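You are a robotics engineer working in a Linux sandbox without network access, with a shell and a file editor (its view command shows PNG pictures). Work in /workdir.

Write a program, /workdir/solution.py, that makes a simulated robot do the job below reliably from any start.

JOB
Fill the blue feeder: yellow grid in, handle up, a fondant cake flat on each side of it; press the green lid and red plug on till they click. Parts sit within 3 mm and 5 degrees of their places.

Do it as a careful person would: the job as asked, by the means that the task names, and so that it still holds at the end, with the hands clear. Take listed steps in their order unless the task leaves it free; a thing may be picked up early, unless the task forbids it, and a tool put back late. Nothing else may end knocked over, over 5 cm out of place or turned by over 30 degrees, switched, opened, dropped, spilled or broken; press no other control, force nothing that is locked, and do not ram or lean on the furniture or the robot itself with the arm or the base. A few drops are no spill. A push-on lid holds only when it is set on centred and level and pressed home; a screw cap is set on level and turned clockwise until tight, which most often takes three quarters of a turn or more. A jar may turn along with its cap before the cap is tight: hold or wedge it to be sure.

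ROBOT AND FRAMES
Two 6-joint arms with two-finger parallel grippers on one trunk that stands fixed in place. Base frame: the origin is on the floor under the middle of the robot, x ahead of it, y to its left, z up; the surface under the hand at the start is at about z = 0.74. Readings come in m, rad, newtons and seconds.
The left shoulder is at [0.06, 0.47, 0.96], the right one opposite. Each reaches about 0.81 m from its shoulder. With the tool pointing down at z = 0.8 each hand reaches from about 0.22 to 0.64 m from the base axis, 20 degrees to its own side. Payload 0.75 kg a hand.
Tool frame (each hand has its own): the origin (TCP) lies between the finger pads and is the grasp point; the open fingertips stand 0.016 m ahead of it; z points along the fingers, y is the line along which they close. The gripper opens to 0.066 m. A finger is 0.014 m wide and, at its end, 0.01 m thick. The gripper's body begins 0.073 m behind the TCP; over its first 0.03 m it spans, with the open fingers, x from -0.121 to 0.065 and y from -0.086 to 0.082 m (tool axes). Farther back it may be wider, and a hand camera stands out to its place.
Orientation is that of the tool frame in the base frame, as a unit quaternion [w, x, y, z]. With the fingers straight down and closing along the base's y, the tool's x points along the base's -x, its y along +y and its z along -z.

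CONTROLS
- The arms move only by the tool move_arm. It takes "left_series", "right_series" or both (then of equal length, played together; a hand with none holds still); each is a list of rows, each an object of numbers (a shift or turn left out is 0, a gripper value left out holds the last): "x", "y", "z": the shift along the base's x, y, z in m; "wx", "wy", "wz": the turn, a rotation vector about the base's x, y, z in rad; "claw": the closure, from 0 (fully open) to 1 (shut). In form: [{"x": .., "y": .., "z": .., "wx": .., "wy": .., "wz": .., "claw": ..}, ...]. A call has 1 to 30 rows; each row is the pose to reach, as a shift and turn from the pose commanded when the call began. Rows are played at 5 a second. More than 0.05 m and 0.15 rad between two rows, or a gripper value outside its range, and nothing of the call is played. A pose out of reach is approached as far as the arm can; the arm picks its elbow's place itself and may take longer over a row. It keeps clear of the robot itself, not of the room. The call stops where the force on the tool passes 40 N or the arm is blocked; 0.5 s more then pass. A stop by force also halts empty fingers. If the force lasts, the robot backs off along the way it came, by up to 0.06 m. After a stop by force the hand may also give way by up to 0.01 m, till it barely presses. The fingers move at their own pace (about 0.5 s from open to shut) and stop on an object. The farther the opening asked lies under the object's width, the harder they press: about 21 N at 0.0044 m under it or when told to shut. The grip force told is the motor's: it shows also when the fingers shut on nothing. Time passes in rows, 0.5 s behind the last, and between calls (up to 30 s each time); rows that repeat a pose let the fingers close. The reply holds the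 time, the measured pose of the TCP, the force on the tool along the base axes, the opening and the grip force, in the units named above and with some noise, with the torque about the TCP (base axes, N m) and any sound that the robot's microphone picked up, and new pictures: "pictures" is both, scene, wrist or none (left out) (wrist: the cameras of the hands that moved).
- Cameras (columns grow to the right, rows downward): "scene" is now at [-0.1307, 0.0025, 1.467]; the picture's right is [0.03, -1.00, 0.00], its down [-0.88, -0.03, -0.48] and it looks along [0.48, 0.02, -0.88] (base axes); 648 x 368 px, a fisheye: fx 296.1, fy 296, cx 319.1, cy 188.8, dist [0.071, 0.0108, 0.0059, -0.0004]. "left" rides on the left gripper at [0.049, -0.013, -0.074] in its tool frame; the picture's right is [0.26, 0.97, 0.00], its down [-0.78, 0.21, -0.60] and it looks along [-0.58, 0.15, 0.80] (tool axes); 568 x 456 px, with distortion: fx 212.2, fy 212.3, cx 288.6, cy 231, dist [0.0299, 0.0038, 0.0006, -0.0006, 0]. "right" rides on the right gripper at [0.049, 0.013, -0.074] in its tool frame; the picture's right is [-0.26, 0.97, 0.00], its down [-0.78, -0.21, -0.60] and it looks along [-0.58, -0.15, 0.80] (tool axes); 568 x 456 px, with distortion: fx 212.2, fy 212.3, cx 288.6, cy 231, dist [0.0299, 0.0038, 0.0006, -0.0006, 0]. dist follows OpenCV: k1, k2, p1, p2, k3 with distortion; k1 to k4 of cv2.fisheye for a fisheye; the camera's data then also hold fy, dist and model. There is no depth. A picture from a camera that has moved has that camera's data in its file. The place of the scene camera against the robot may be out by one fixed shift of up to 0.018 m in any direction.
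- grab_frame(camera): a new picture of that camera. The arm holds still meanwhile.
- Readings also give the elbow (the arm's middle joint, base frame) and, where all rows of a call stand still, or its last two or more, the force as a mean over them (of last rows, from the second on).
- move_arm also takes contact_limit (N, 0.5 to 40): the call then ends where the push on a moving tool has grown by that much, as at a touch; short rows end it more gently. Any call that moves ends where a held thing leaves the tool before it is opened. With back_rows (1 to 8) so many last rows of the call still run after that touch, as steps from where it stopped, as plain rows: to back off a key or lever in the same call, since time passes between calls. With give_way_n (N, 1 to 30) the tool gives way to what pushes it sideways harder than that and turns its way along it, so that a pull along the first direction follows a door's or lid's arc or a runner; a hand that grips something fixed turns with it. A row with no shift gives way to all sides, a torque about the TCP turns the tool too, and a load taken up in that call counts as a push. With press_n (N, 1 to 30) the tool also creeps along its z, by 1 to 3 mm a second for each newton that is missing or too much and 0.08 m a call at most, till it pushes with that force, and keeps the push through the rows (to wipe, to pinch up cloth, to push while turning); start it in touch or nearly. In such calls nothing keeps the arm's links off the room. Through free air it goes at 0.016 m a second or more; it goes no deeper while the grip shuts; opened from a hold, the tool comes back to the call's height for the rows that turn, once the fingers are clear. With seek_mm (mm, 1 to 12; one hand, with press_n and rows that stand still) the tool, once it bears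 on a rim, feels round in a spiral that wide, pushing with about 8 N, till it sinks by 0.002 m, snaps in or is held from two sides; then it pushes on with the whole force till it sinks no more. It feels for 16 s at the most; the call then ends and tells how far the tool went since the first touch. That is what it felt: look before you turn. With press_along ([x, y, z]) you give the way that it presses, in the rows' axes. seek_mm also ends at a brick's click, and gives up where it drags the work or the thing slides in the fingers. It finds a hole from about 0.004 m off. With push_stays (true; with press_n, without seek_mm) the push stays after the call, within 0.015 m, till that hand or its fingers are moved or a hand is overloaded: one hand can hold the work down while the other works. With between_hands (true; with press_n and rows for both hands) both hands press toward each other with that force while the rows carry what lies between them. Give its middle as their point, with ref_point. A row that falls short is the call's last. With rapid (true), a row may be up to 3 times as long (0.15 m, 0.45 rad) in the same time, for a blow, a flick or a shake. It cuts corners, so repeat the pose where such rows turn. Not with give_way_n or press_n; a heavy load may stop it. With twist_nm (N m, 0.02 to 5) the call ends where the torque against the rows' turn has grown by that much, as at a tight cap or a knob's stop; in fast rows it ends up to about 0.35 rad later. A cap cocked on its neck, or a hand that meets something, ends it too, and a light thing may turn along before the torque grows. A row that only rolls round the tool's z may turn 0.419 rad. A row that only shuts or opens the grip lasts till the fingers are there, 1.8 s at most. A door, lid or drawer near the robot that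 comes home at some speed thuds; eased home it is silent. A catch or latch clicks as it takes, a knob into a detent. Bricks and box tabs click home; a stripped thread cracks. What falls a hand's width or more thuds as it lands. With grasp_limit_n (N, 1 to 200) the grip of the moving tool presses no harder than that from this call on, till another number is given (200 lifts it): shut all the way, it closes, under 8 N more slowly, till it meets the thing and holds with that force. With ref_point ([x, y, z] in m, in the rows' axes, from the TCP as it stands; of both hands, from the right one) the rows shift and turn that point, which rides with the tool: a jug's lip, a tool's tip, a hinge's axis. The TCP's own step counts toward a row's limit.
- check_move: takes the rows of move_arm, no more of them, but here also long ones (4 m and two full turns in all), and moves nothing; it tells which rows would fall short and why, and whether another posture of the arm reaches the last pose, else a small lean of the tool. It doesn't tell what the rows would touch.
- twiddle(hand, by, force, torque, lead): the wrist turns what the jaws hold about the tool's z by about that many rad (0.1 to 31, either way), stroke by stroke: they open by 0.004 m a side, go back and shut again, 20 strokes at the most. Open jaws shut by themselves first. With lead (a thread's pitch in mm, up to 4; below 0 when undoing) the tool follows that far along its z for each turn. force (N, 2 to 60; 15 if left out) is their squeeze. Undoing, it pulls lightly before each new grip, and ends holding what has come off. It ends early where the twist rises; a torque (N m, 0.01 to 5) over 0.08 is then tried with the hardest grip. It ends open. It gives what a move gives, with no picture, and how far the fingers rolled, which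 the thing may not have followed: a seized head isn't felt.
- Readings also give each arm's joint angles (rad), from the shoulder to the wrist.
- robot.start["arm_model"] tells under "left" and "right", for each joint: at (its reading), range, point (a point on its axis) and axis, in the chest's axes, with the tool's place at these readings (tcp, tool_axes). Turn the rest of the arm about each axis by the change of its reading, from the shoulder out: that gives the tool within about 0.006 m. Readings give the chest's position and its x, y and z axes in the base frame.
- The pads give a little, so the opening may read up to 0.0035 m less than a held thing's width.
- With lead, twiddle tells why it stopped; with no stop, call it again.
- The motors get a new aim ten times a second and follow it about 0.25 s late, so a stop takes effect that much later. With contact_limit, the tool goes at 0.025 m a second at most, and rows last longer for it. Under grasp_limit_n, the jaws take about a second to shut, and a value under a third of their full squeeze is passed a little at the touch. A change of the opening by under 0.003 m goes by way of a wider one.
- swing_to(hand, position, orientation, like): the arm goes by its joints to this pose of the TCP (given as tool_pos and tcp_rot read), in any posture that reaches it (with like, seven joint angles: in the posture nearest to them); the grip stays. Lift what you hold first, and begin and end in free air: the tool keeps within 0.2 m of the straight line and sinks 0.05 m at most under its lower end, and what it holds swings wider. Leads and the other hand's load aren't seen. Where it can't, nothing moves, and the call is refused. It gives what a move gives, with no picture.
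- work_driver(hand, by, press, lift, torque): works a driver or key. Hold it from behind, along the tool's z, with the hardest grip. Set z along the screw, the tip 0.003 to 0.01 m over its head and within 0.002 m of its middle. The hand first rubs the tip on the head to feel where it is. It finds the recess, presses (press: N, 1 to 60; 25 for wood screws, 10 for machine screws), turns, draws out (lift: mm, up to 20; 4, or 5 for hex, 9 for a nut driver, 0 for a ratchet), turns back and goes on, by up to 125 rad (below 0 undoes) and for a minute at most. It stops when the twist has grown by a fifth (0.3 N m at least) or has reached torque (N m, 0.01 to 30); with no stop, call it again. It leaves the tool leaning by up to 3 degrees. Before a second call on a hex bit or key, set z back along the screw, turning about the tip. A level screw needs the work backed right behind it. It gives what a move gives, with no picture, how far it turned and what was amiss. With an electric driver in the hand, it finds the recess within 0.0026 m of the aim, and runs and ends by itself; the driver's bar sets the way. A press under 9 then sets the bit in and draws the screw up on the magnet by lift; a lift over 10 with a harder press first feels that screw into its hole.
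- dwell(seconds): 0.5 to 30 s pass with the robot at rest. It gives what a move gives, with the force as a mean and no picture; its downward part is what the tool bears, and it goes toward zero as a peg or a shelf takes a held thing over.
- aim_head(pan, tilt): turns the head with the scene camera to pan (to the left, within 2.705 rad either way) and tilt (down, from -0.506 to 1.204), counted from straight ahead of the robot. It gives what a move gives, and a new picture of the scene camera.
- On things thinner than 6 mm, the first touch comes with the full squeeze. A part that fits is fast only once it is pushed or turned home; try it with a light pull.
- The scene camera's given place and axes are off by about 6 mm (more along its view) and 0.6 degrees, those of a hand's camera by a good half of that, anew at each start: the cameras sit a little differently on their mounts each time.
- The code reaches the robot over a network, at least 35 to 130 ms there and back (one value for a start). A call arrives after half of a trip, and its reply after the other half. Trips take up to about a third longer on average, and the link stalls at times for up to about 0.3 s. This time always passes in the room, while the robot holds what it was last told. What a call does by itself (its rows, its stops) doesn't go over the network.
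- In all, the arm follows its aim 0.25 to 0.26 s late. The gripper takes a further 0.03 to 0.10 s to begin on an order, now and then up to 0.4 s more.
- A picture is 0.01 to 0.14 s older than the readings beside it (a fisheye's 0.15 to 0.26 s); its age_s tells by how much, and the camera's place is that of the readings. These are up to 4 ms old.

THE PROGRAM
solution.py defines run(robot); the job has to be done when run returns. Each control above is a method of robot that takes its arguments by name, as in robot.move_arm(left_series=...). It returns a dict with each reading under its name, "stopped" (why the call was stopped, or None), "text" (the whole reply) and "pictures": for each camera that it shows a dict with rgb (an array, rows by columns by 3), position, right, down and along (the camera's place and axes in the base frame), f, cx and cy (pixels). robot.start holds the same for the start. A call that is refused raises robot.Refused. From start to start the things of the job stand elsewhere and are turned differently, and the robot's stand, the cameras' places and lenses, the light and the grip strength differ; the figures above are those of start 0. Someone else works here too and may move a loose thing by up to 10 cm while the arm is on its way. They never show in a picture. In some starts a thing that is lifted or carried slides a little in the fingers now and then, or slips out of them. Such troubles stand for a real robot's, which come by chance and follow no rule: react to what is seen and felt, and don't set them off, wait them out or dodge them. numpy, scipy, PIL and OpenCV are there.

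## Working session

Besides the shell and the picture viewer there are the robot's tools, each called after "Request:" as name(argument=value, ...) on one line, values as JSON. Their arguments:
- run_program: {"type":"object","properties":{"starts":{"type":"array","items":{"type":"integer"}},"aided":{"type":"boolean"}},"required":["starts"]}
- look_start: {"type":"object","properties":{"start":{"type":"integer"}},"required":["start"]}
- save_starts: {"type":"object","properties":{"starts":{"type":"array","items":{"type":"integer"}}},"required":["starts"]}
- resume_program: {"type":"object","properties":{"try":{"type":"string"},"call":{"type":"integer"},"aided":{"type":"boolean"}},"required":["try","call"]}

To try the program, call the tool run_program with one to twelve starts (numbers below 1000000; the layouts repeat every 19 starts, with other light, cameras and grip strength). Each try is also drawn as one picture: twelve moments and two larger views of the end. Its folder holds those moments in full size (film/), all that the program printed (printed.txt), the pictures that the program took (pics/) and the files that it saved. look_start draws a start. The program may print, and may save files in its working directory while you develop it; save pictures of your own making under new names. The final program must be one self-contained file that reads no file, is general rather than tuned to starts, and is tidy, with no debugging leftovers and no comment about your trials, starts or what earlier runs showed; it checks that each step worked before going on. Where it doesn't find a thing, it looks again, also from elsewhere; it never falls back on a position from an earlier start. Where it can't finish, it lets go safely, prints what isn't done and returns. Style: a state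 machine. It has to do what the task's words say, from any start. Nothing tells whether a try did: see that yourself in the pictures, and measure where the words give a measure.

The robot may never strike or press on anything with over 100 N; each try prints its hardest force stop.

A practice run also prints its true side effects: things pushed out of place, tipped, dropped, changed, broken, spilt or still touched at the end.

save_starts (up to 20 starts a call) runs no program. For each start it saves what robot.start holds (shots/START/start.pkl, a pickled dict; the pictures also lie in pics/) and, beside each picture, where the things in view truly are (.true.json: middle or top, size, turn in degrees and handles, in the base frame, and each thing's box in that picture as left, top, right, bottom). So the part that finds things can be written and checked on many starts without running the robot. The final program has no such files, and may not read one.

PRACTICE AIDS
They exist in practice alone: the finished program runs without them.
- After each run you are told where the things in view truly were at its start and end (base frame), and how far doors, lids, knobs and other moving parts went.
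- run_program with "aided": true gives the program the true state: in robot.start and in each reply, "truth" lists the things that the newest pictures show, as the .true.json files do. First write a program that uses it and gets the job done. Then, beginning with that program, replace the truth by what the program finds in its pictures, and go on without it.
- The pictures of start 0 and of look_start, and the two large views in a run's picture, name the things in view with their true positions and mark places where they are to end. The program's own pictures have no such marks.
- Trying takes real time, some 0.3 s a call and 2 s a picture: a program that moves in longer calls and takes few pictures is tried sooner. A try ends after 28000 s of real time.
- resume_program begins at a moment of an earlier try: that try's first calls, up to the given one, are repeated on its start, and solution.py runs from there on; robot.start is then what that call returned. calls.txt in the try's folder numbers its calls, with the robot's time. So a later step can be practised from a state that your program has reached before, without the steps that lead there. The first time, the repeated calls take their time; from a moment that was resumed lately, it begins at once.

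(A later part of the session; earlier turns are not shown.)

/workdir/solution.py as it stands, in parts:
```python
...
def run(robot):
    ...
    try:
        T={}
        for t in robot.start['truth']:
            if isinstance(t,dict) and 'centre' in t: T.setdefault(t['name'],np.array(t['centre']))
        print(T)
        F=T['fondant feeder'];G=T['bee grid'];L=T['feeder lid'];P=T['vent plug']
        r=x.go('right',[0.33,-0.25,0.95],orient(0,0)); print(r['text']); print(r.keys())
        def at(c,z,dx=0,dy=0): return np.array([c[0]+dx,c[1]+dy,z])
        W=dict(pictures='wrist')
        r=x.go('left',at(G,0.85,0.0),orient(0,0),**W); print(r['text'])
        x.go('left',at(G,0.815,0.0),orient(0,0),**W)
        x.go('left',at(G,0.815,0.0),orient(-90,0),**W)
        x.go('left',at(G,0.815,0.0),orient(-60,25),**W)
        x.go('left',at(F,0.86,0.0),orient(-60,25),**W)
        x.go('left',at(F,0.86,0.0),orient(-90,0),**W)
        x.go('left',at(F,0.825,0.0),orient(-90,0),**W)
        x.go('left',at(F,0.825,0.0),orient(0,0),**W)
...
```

View /workdir/runs/003_start0/film.png

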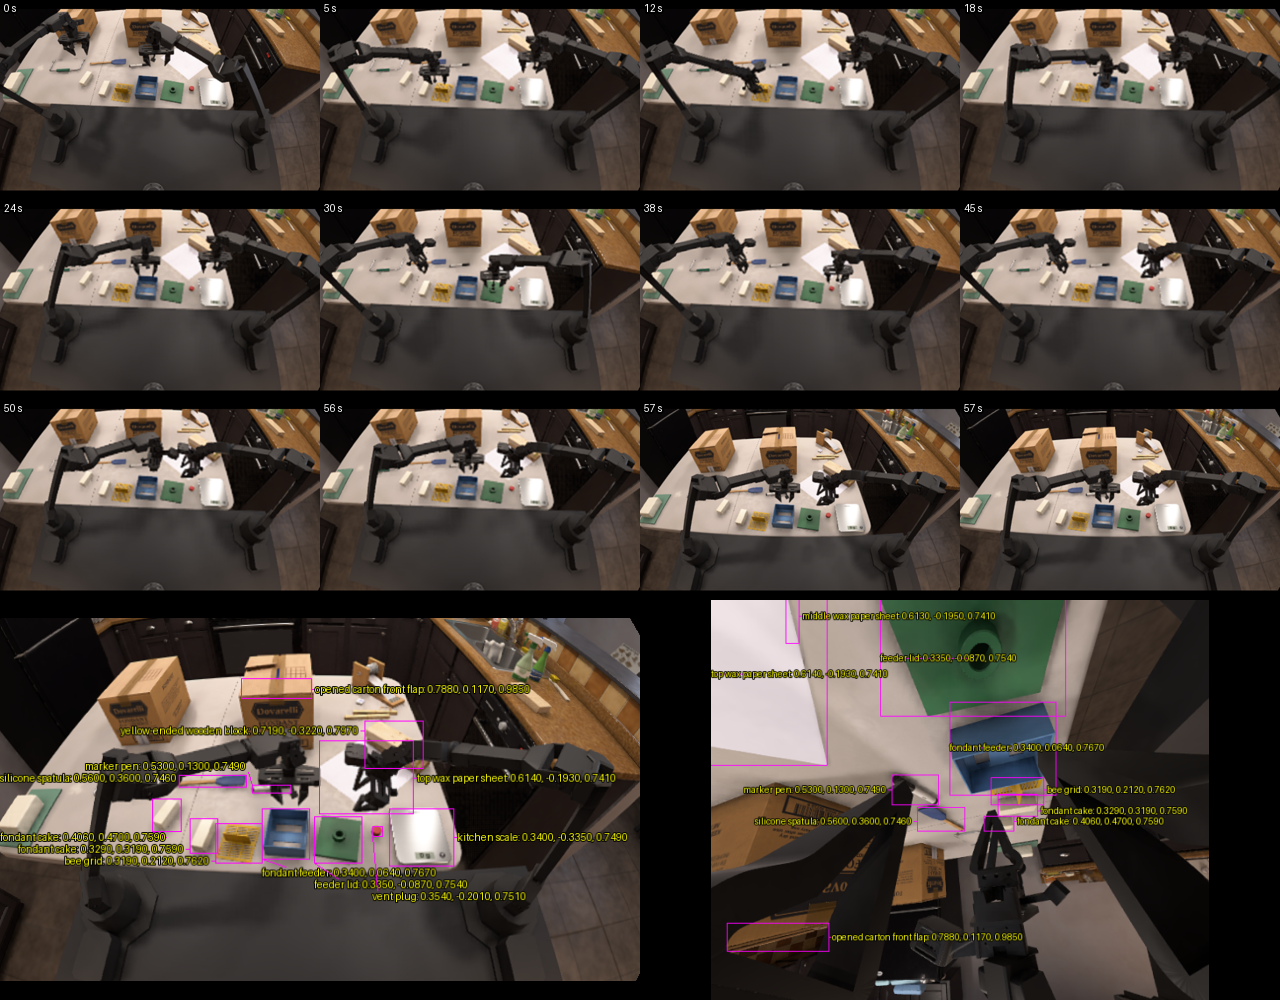

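```bash
cd /workdir; cat > dev/mont.py <<'EOF'
import pickle,sys,numpy as np,cv2
def pics(path):
    log=pickle.load(open(path,'rb')); out=[]
    for i,e in enumerate(log):
        for c,p in (e[2].get('pictures') or {}).items(): out.append((i,c,p))
    return log,out
def montage(ims,name,cols=3,scale=1):
    H=max(i.shape[0] for i in ims);W=max(i.shape[1] for i in ims)
    ims=[cv2.copyMakeBorder(i,0,H-i.shape[0],0,W-i.shape[1],0) for i in ims]
    while len(ims)%cols: ims.append(ims[0]*0)
    M=np.vstack([np.hstack(ims[r:r+cols]) for r in range(0,len(ims),cols)])
    if scale!=1: M=cv2.resize(M,None,fx=scale,fy=scale,interpolation=cv2.INTER_AREA if scale<1 else cv2.INTER_CUBIC)
    cv2.imwrite(name,M[:,:,::-1])
def lab(im,t):
    im=np.ascontiguousarray(im).copy(); cv2.putText(im,str(t),(5,20),0,0.6,(255,255,0),2); return im
if __name__=='__main__':
    log,P=pics(sys.argv[1]); want=[int(a) for a in sys.argv[3].split(',')]
    montage([lab(p['rgb'],f'{i}{c}') for i,c,p in P if i in want],sys.argv[2])
EOF
python3 dev/mont.py runs/003_start0/log.pkl my/a.png 2,3,4,5,6,7,8,9,11; python3 dev/mont.py runs/003_start0/log.pkl my/b.png 13,14,15,16,18,19,20,23,25
python3 -c "
import pickle
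log=pickle.load(open('runs/003_start0/log.pkl','rb'))
for i in (16,19,20,21): print(log[i][2]['right_joint angles'], log[i][2]['text'][-300:])
print(log[23][2]['text'])
"
```

```text
[0.894, 0.365, 0.0, 2.155, 1.248, 0.122, -1.375] _joint angles: [0.894, 0.365, 0.0, 2.155, 1.248, 0.122, -1.375]
right_elbow: [0.1622, -0.3426, 1.2193]
right joints allow a turn about the tool's z of: [4.538, -1.745]
chest position: [-0.0, -0.0001, 0.96]
chest axes: [[1.0, 0.0, 0.0], [0.0, 1.0, 0.0], [0.0, 0.0, 1.0]]
head pan, tilt: [0.033, 1.072]
[0.721, 0.347, 0.0, 2.182, 0.157, 0.284, -0.211] _joint angles: [0.721, 0.347, 0.0, 2.182, 0.157, 0.284, -0.211]
right_elbow: [0.1776, -0.3687, 1.2196]
right joints allow a turn about the tool's z of: [3.316, -2.793]
chest position: [-0.0, -0.0001, 0.96]
chest axes: [[1.0, 0.0, 0.0], [0.0, 1.0, 0.0], [0.0, 0.0, 1.0]]
head pan, tilt: [0.033, 1.072]
[0.716, 0.33, 0.0, 2.285, 0.801, 0.084, -0.869] e arm can: row 2 (row 2: the arm can't take that pose from this posture; short by 0.0 m and 0.087 rad)
right joints allow a turn about the tool's z of: [4.014, -2.269]
chest position: [-0.0, -0.0001, 0.96]
chest axes: [[1.0, 0.0, 0.0], [0.0, 1.0, 0.0], [0.0, 0.0, 1.0]]
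head pan, tilt: [0.033, 1.072]
[0.703, 0.195, 0.0, 1.918, 0.611, 0.698, -1.101] ght_joint angles: [0.703, 0.195, 0.0, 1.918, 0.611, 0.698, -1.101]
right_elbow: [0.15, -0.3929, 1.2447]
right joints allow a turn about the tool's z of: [4.189, -1.92]
chest position: [-0.0, -0.0001, 0.96]
chest axes: [[1.0, 0.0, 0.0], [0.0, 1.0, 0.0], [0.0, 0.0, 1.0]]
head pan, tilt: [0.033, 1.072]
taken
```

View /workdir/my/a.png

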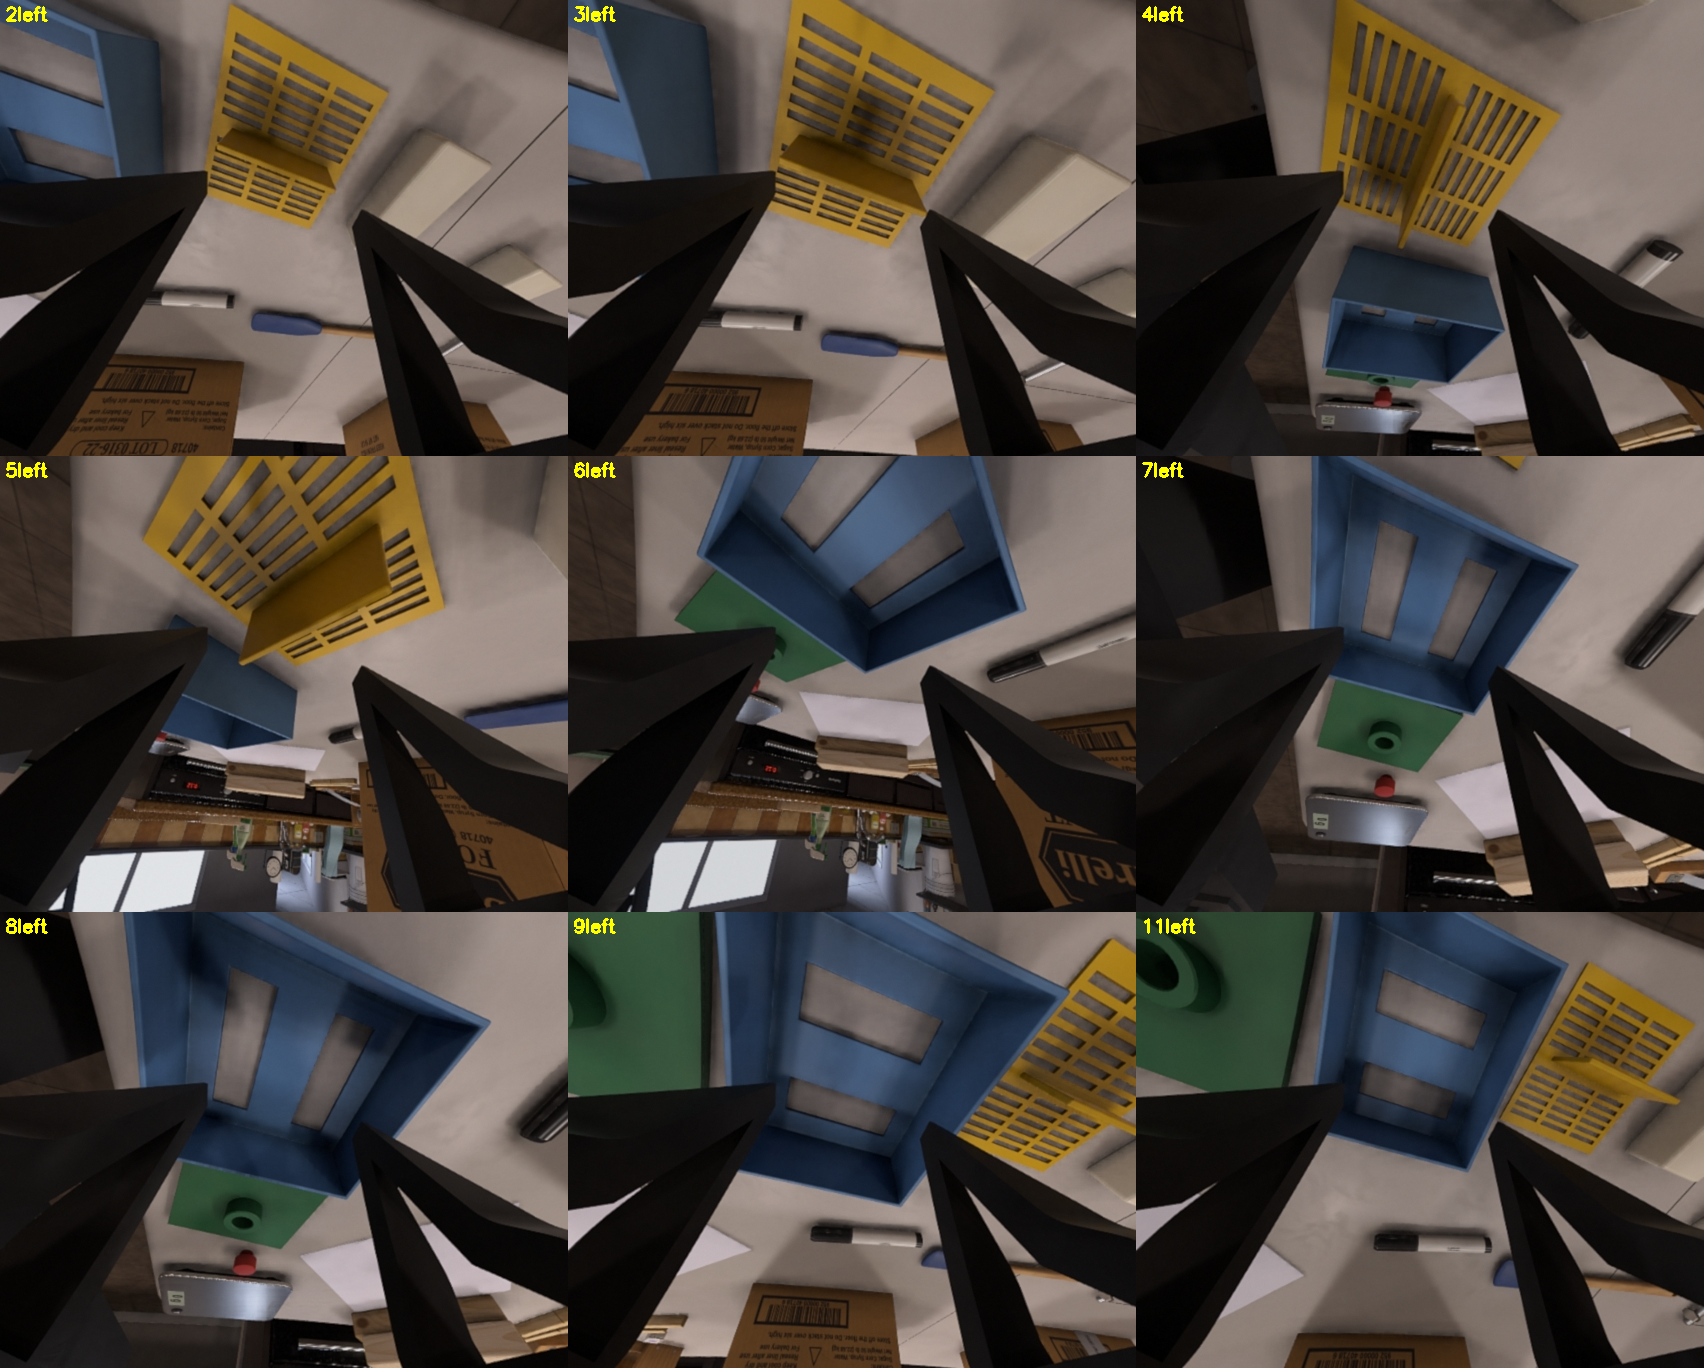

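View /workdir/my/b.png

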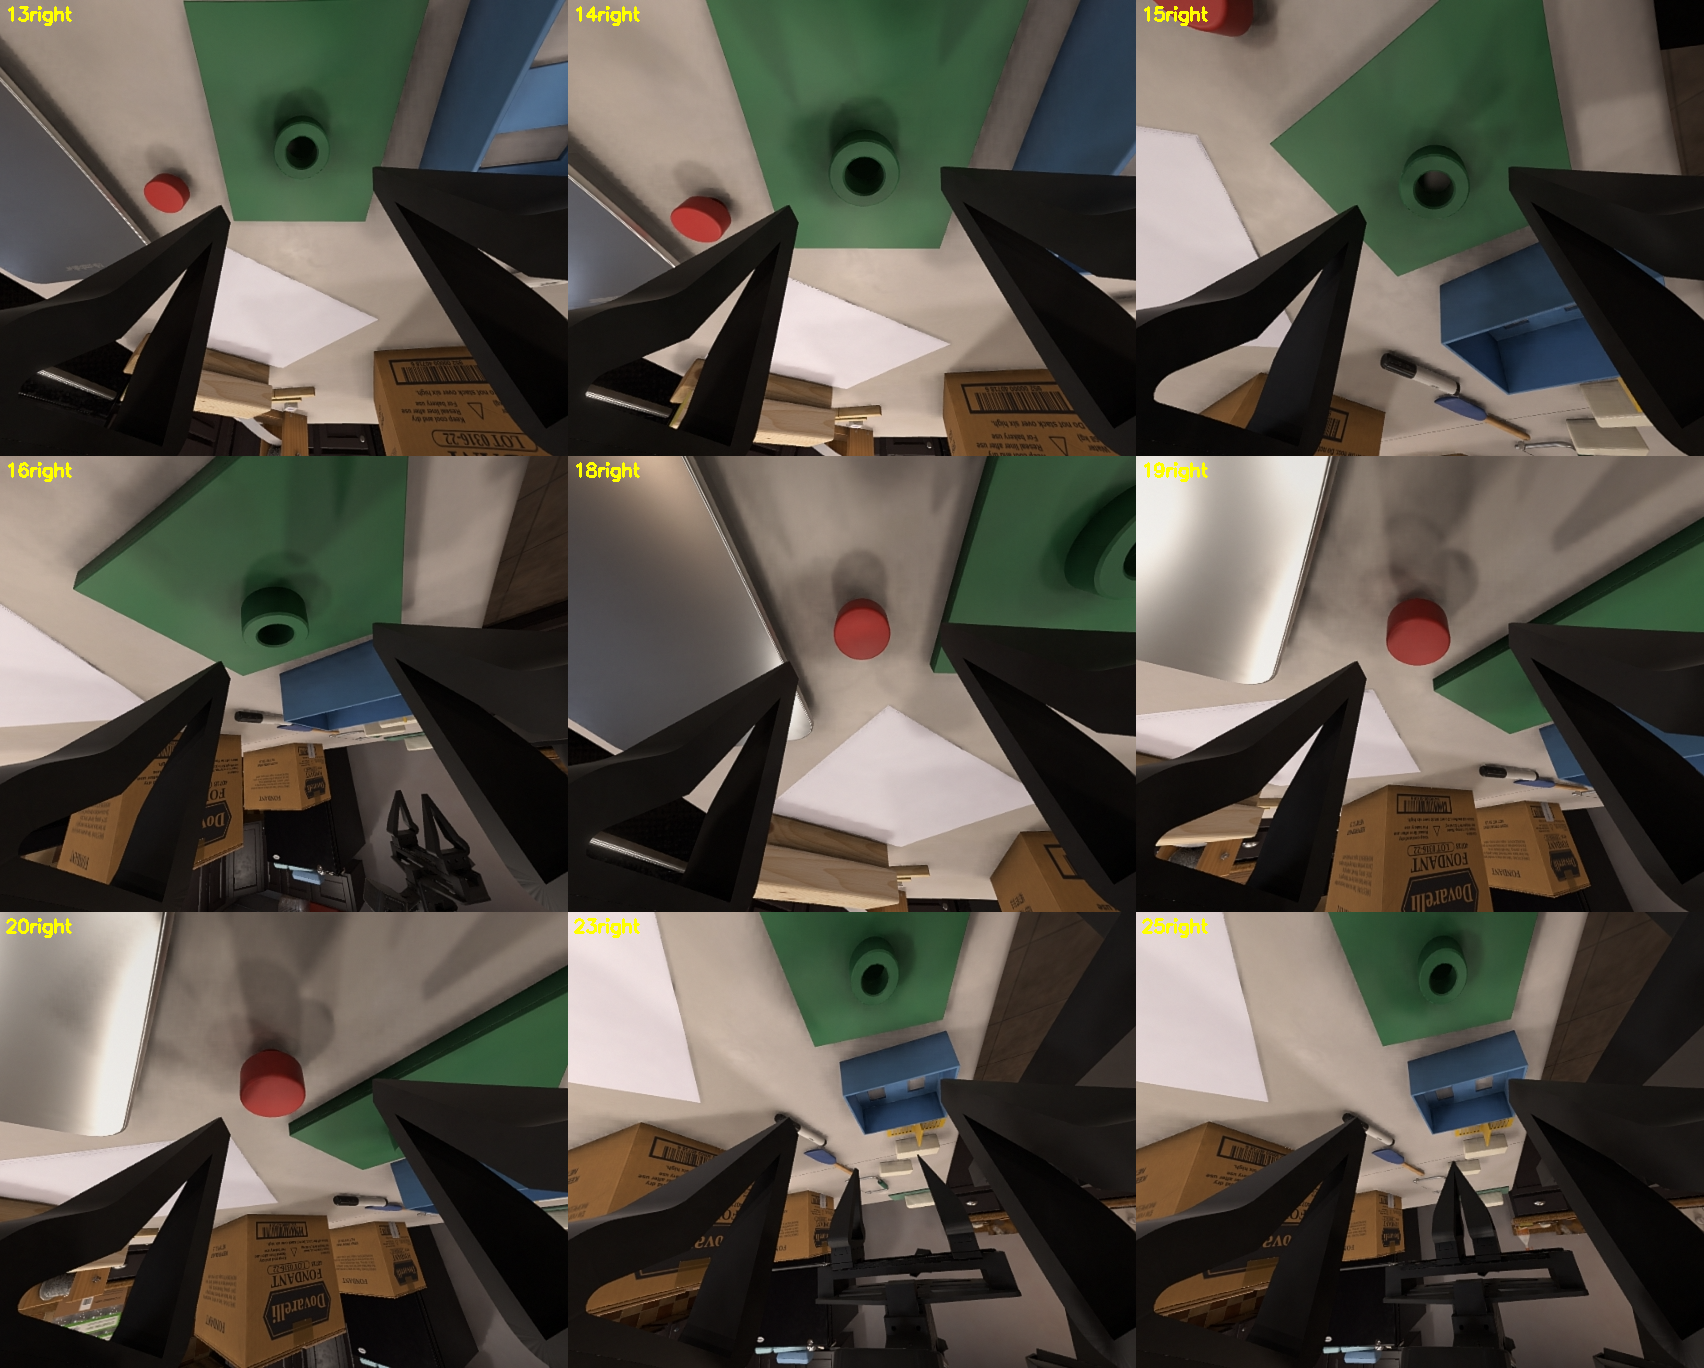

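```bash
cd /workdir; python3 -c "
import sys; sys.path.insert(0,'dev')
from mont import *
log,P=pics('runs/003_start0/log.pkl')
D={(i,c):p for i,c,p in P}
def crop(k,x,y,w=190,h=150,s=4,g=1):
    im=D[k]['rgb'][y:y+h,x:x+w].astype(float)
    im=(255*(im/255)**g).astype(np.uint8)
    return lab(cv2.resize(im,None,fx=s,fy=s,interpolation=cv2.INTER_CUBIC),k)
montage([crop((5,'left'),240,60),crop((8,'left'),320,70,g=.7),crop((16,'right'),200,100,g=.7),crop((20,'right'),180,100,g=.7),crop((25,'right'),220,230,g=.5),crop((23,'right'),220,230,g=.5)],'my/a.png',2)
montage([lab((255*(D[k]['rgb']/255)**.55).astype(np.uint8),k) for k in [(24,'left'),(28,'left'),(27,'right'),(29,'right'),(22,'left'),(21,'right')]],'my/b.png',3)
"
```

```text
(no output)
```

View /workdir/my/a.png

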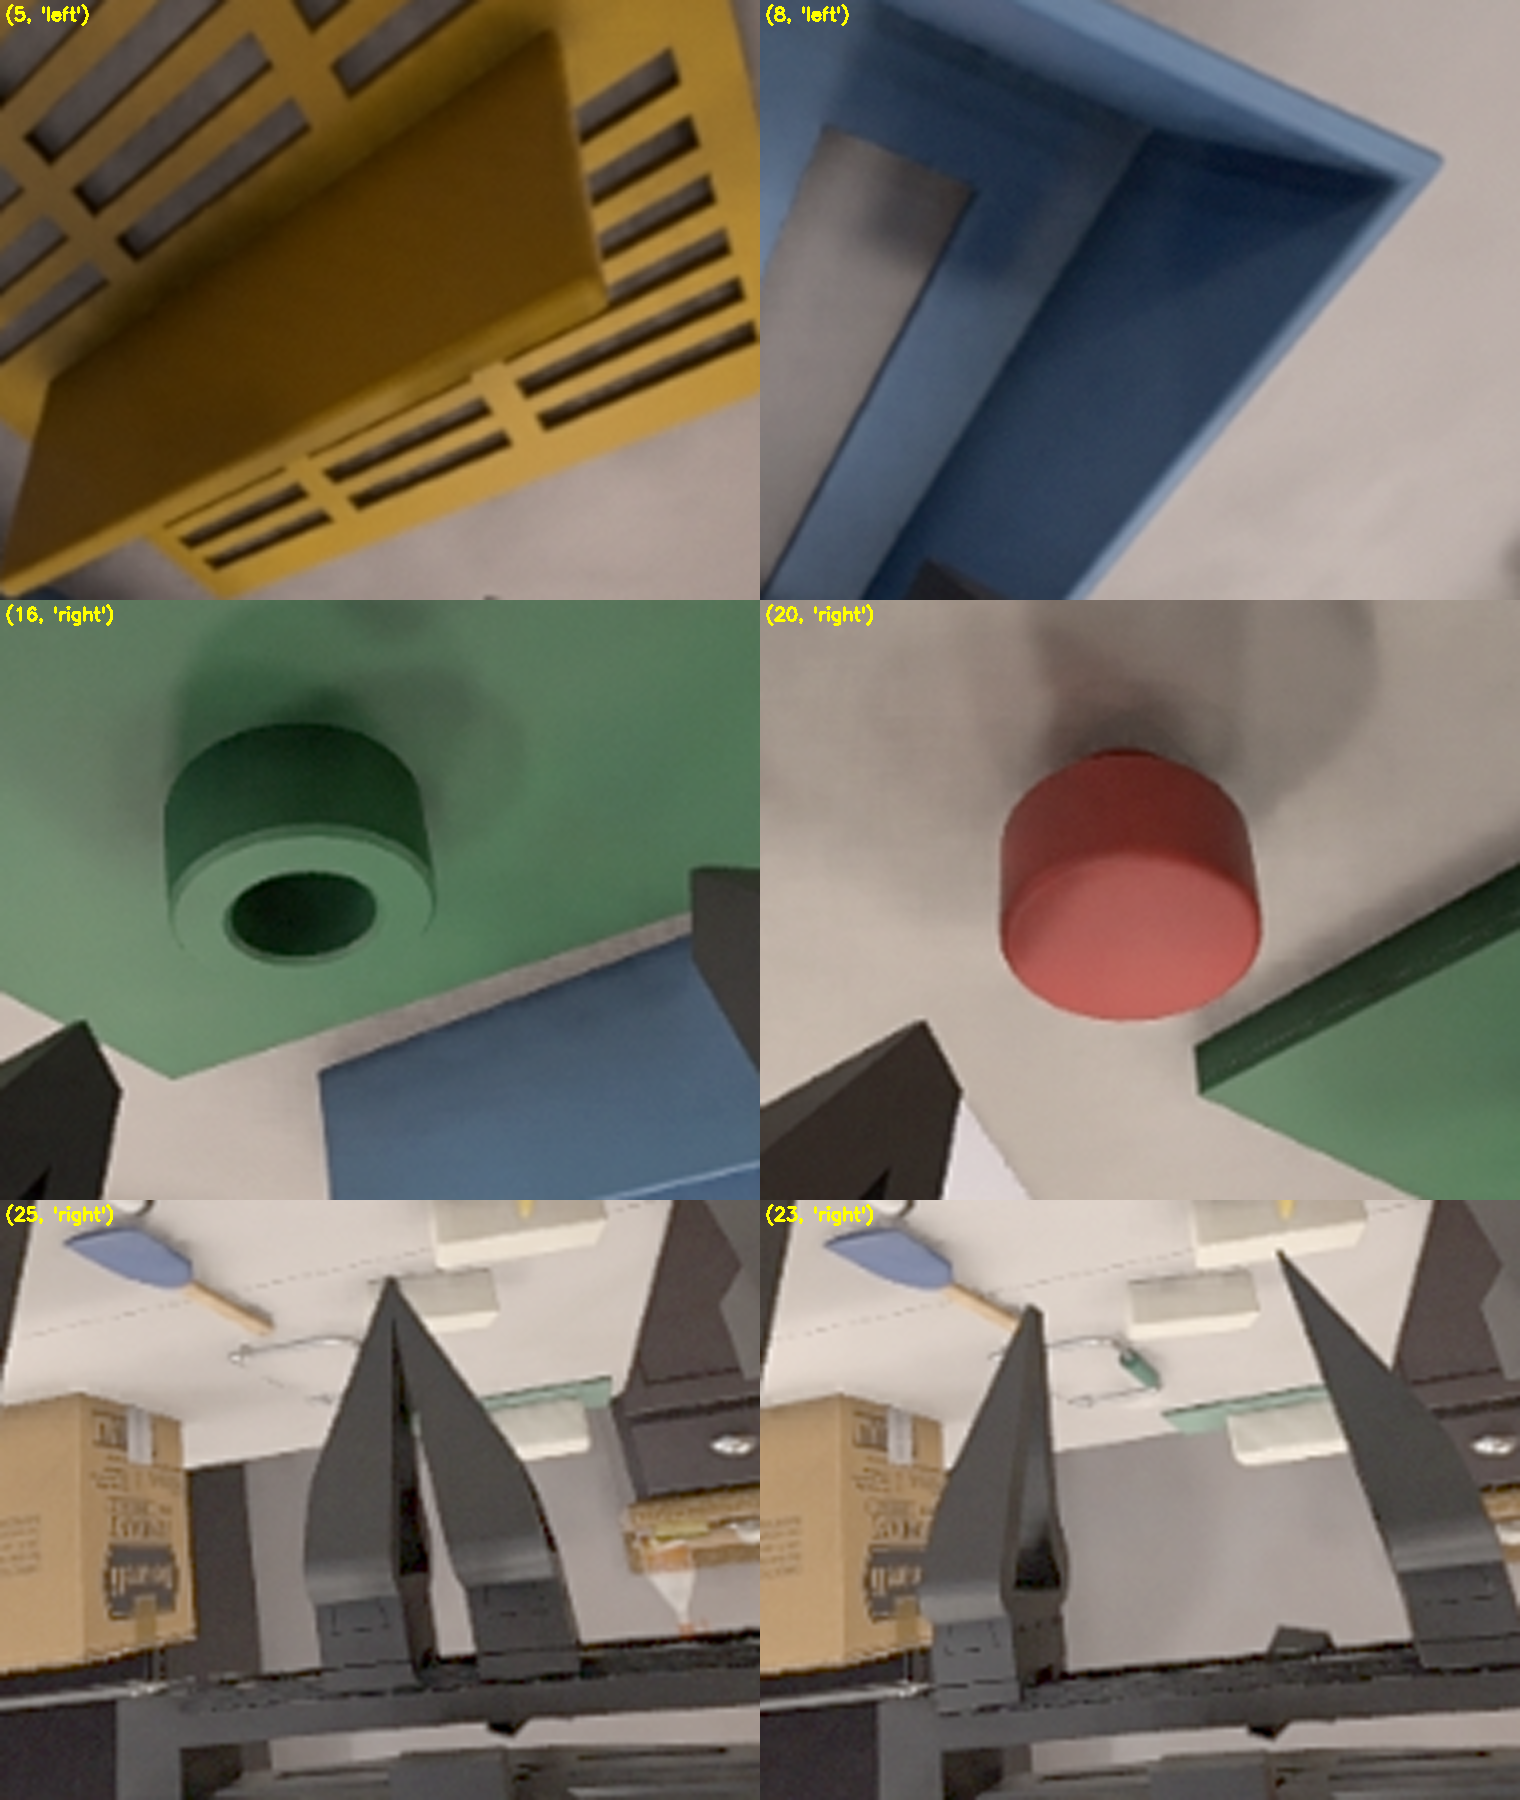

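View /workdir/my/b.png

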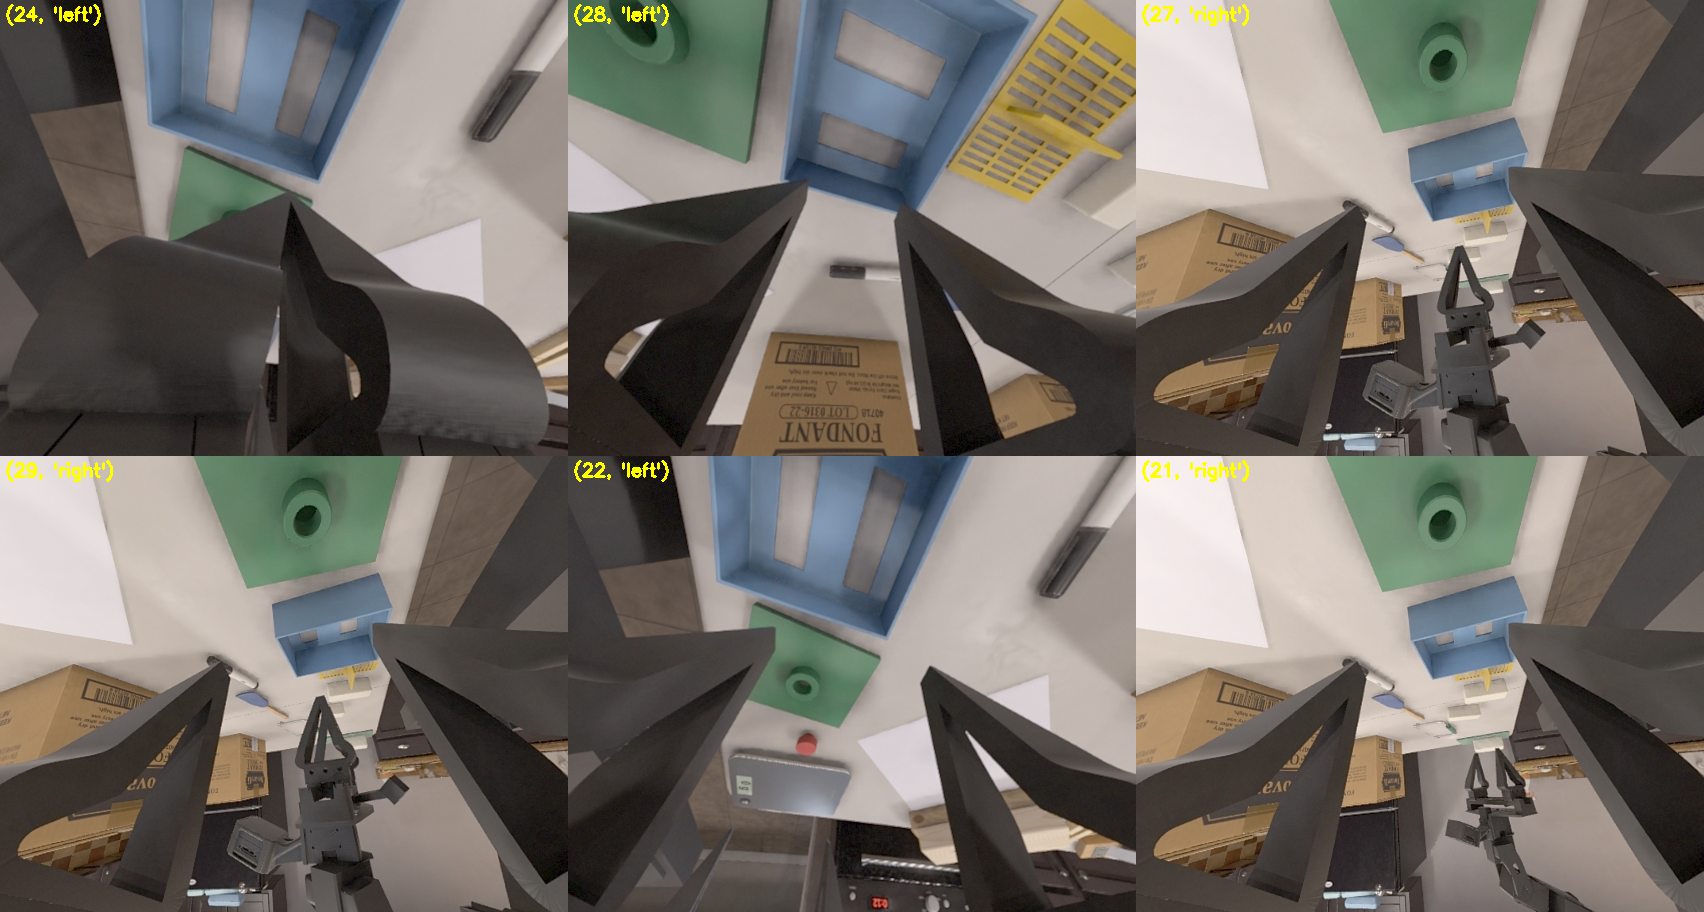

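```bash
cd /workdir; cat > dev/kin0.py <<'EOF'
import numpy as np
from scipy.spatial.transform import Rotation as Rot
def rv(v): return Rot.from_rotvec(v).as_matrix()
def qmat(q): return Rot.from_quat([q[1],q[2],q[3],q[0]]).as_matrix()
class Kin:
    def __init__(s,start,h):
        m=start['arm_model'][h]; s.idx=[0,1,3,4,5,6]
        s.at=np.array(m['at'])[s.idx]; s.pt=np.array(m['point'])[s.idx]+[0,0,0.96]; s.ax=np.array(m['axis'])[s.idx]
        s.ax/=np.linalg.norm(s.ax,axis=1)[:,None]
        s.tcp=np.array(m['tcp'])+[0,0,.96]; s.R=np.array(m['tool_axes']).T
        u,_,v=np.linalg.svd(s.R); s.R=u@v
    def fk(s,q):
        R=np.eye(3);t=np.zeros(3);ax=[];pt=[]
        for a,p,d in zip(s.ax,s.pt,q-s.at):
            ax.append(R@a);pt.append(R@p+t)
            r=rv(a*d); t=t+R@(p-r@p); R=R@r
        P=R@s.tcp+t; ax=np.array(ax);pt=np.array(pt)
        return P,R@s.R,np.vstack([np.cross(ax,P-pt).T,ax.T])
    def ik(s,p,R,q):
        q=q.copy()
        for _ in range(50):
            P,Q,J=s.fk(q); e=np.r_[p-P,Rot.from_matrix(R@Q.T).as_rotvec()]
            if np.abs(e).max()<1e-7: break
            q+=np.linalg.solve(J.T@J+1e-6*np.eye(6),J.T@e)
        return q
EOF
python3 -c "
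import sys; sys.path.insert(0,'dev')
from kin0 import *; import pickle
np.set_printoptions(precision=1,suppress=True,linewidth=200)
log=pickle.load(open('runs/003_start0/log.pkl','rb'))
for h in ('left','right'):
  K=Kin(log[0][2],h); qp=K.at
  for i,(n,kw,r,cmd) in enumerate(log):
    if n!='move' or kw['h']!=h: continue
    q=np.array(r[h+'_joint angles'])[K.idx]
    P,R,J=K.fk(q)
    qm=K.ik(np.array(r[h+'_tool_pos']),qmat(r[h+'_tcp_rot']),q)
    qc=K.ik(*cmd[h],q)
    tau=J.T@np.r_[r[h+'_contact_force'],r[h+'_moment']]
    print(i,h,'fkerr',(P-r[h+'_tool_pos'])*1e3,'dq',np.sign(q-qp).astype(int),'q-qc',(q-qc)*1e3,'tau*10',tau*10)
    qp=q
"
```

```text
2 left fkerr [0.2 0.  0.4] dq [ 1  1  1 -1 -1  1] q-qc [  1.8 -16.   17.2  -9.8   4.6   7.1] tau*10 [ 1.   5.2 26.7  0.5 16.8 -0.1]
3 left fkerr [ 0.4 -0.2  0.8] dq [ 0  1  1  1 -1  0] q-qc [  1.8 -12.2   0.8  -7.8   3.2   7.2] tau*10 [ -3.  -12.5 -11.5  -0.5  -0.7   0.4]
4 left fkerr [ 0.1 -0.6  0.8] dq [-1  1  1  1 -1 -1] q-qc [ -8.7 -10.4   8.2  23.8   1.  -25.6] tau*10 [ 1.1 -3.3  8.1 -0.9  4.4 -0.6]
5 left fkerr [ 0.3 -0.2  0.5] dq [-1 -1  1  1 -1 -1] q-qc [ -6.2   8.9  -0.6  53.1  12.6 -63.4] tau*10 [  5.1   8.5 -13.4   0.5  -3.   -0.8]
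6 left fkerr [ 0.  -0.2  0.3] dq [ 1  1 -1 -1  1  1] q-qc [ -9.5  -8.1  24.3  31.8 -15.6 -35.9] tau*10 [ 1.1  3.1 25.3  0.5 11.6  0.7]
7 left fkerr [-0. -0.  0.] dq [ 1  1 -1 -1  1 -1] q-qc [-7.2 -8.4 21.1 12.5 -8.  -2.7] tau*10 [-0.2  6.9 32.5  0.9 20.   0.4]
8 left fkerr [ 0.  -0.2  0.4] dq [ 0  1  1  0 -1 -1] q-qc [-7.2 -4.8  1.4 12.5  3.1 -4.7] tau*10 [ -1.9 -17.7 -11.6   0.    0.2   0.1]
9 left fkerr [-0.3  0.  -0.5] dq [ 1  1  1 -1 -1  1] q-qc [ 0.1 -2.4  9.7 -9.8 -3.4  3.3] tau*10 [-2.1  0.6 13.9  0.3  8.5  0.2]
10 left fkerr [-0.4  0.1 -0.1] dq [ 1 -1 -1  0  1  1] q-qc [ 2.1 27.  10.3 -9.7 -0.5  4.3] tau*10 [ 0.4 28.7 11.4  1.  -5.4 -0. ]
11 left fkerr [0.3 0.4 0.2] dq [-1  1 -1  1  1 -1] q-qc [  0.1 -12.7  28.3 -10.7 -14.8   1.7] tau*10 [ 5.7 10.  34.9 -1.7 24.7  0.2]
12 left fkerr [ 0.1  0.5 -0.2] dq [-1 -1  1 -1 -1 -1] q-qc [ -9.6  18.5  -2.3  12.2   4.4 -12.4] tau*10 [  2.6   1.5 -27.2   1.7 -16.6   0. ]
22 left fkerr [-0.1  0.3  0.3] dq [ 1  1 -1  0  1 -1] q-qc [-5.7 -8.1 26.4 12.4 -9.7 -3.1] tau*10 [ 5.9 14.9 39.2  1.2 28.4  0.1]
24 left fkerr [-0.   0.2 -0.2] dq [ 0  1 -1  0  0  0] q-qc [-5.7 -6.1 24.4 12.4 -9.7 -3.1] tau*10 [ 1.6  9.1 26.9 -0.2 20.8 -0. ]
26 left fkerr [0.6 0.  0.4] dq [-1 -1  1 -1 -1  1] q-qc [ 2.2 28.  -0.4 -7.7 -0.7  1.2] tau*10 [ -1.   -6.  -41.6  -0.5 -31.7   0.3]
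28 left fkerr [ 0.5 -0.  -0.2] dq [ 0  0  0 -1  1  0] q-qc [ 2.2 28.  -0.4 -9.7  4.3  1.2] tau*10 [ 3.  15.4 30.   0.5 17.2  0.1]
1 right fkerr [ 0.2 -0.3  0.2] dq [-1 -1  1  1 -1 -1] q-qc [-4.6 -2.3 -7.6  2.5 15.7 -3.5] tau*10 [ -1.4   2.5 -24.5  -1.3 -15.9   0.2]
13 right fkerr [-0.5  0.2  0. ] dq [ 1  1 -1  1 -1  1] q-qc [ -1.9 -26.9  23.4   4.3  -2.6  -5.7] tau*10 [-3.9  5.4 25.8 -0.2 16.2  0.5]
14 right fkerr [-0.5 -0.1 -0. ] dq [ 0  1  1  0 -1  0] q-qc [ -1.9 -29.1  17.7   4.2  -4.5  -5.6] tau*10 [  1.4 -15.4 -10.6   1.5  -0.5   0.1]
15 right fkerr [-0.4 -0.2 -0.4] dq [-1  1 -1  1  1 -1] q-qc [ -9.3 -18.2  12.8  30.1  12.2 -26.3] tau*10 [ 2.   2.  20.3 -0.5 13.9 -0.2]
16 right fkerr [-0.1  0.6 -0.3] dq [-1 -1  1  1 -1 -1] q-qc [  -9.8   -0.7   -6.3 -210.4   39.5  201.7] tau*10 [  3.    6.8 -22.4   0.7  -1.7  -0.4]
17 right fkerr [-0.3  0.2 -0.6] dq [-1 -1 -1 -1  1  1] q-qc [ -0.9 -33.9  26.4   6.4  -6.6 -15.6] tau*10 [ 0.7  3.3 24.2 -0.8 12.9 -0.8]
18 right fkerr [-0.3  0.  -0.4] dq [ 0  1  1  1 -1  1] q-qc [ -0.9 -34.9  14.6   8.3   0.2  -9.5] tau*10 [ 2.2 -9.5 -8.1  0.7 -0.5  0. ]
19 right fkerr [0.  0.3 0.4] dq [-1 -1  1  1 -1 -1] q-qc [-11.1 -10.4  -0.9  84.6  30.  -89.9] tau*10 [  0.5  10.3 -18.3   0.8  -9.    0.4]
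20 right fkerr [-0.3 -0.1 -0.3] dq [-1 -1  1  1 -1 -1] q-qc [   -4.1   -38.1  -124.3 -8495.9  -250.8  8485.8] tau*10 [  0.7   7.2 -20.9   0.   -5.1  -0.5]
21 right fkerr [-0.  -0.1  0.2] dq [-1 -1 -1 -1  1 -1] q-qc [  49.3   23.  -140.9 -494.8  134.   511. ] tau*10 [ 0.5 17.6 11.3 -0.9 -0.5  0.9]
```

```bash
cd /workdir; python3 -c "
import sys; sys.path.insert(0,'dev')
from mont import *
import json
ims=[]
for i in [0,1,3,8,11,12,13,17]:
    s=pickle.load(open(f'shots/{i}/start.pkl','rb'))
    T=[t for t in json.load(open(f'shots/{i}/pics/000_scene.true.json'))['things'] if t['name']=='fondant cake']
    b=np.array([t['box'] for t in T]); cx=(b[:,0].min()+b[:,2].max())//2; cy=(b[:,1].min()+b[:,3].max())//2
    im=cv2.getRectSubPix(s['pictures']['scene']['rgb'],(151,111),(float(cx+15),float(cy)))
    f=cv2.GaussianBlur(im.astype(np.float32),(0,0),0.7)+4
    y=np.log(f[...,1]/f[...,2]); y-=np.median(y)
    r=np.log(f[...,0]/f[...,1]); r-=np.median(r)
    g=lambda a:np.repeat(np.clip(128+a*800,0,255).astype(np.uint8)[...,None],3,2)
    ims+= [lab(cv2.resize(a,None,fx=2.1,fy=2.1),i) for a in (im,g(y),g(r))]
montage(ims,'my/a.png',6)
ims=[]
for i in [0,7,8,11,12,15]:
    s=pickle.load(open(f'shots/{i}/start.pkl','rb'))
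    im=s['pictures']['left']['rgb'][:260,150:470]
    f=cv2.GaussianBlur(im.astype(np.float32),(0,0),0.7)+4
    y=np.log(f[...,1]/f[...,2]); y-=np.median(y)
    r=np.log(f[...,0]/f[...,1]); r-=np.median(r)
    ims+= [lab(a,i) for a in (im,g(y),g(r))]
montage(ims,'my/b.png',6)
"
```

```text
(no output)
```

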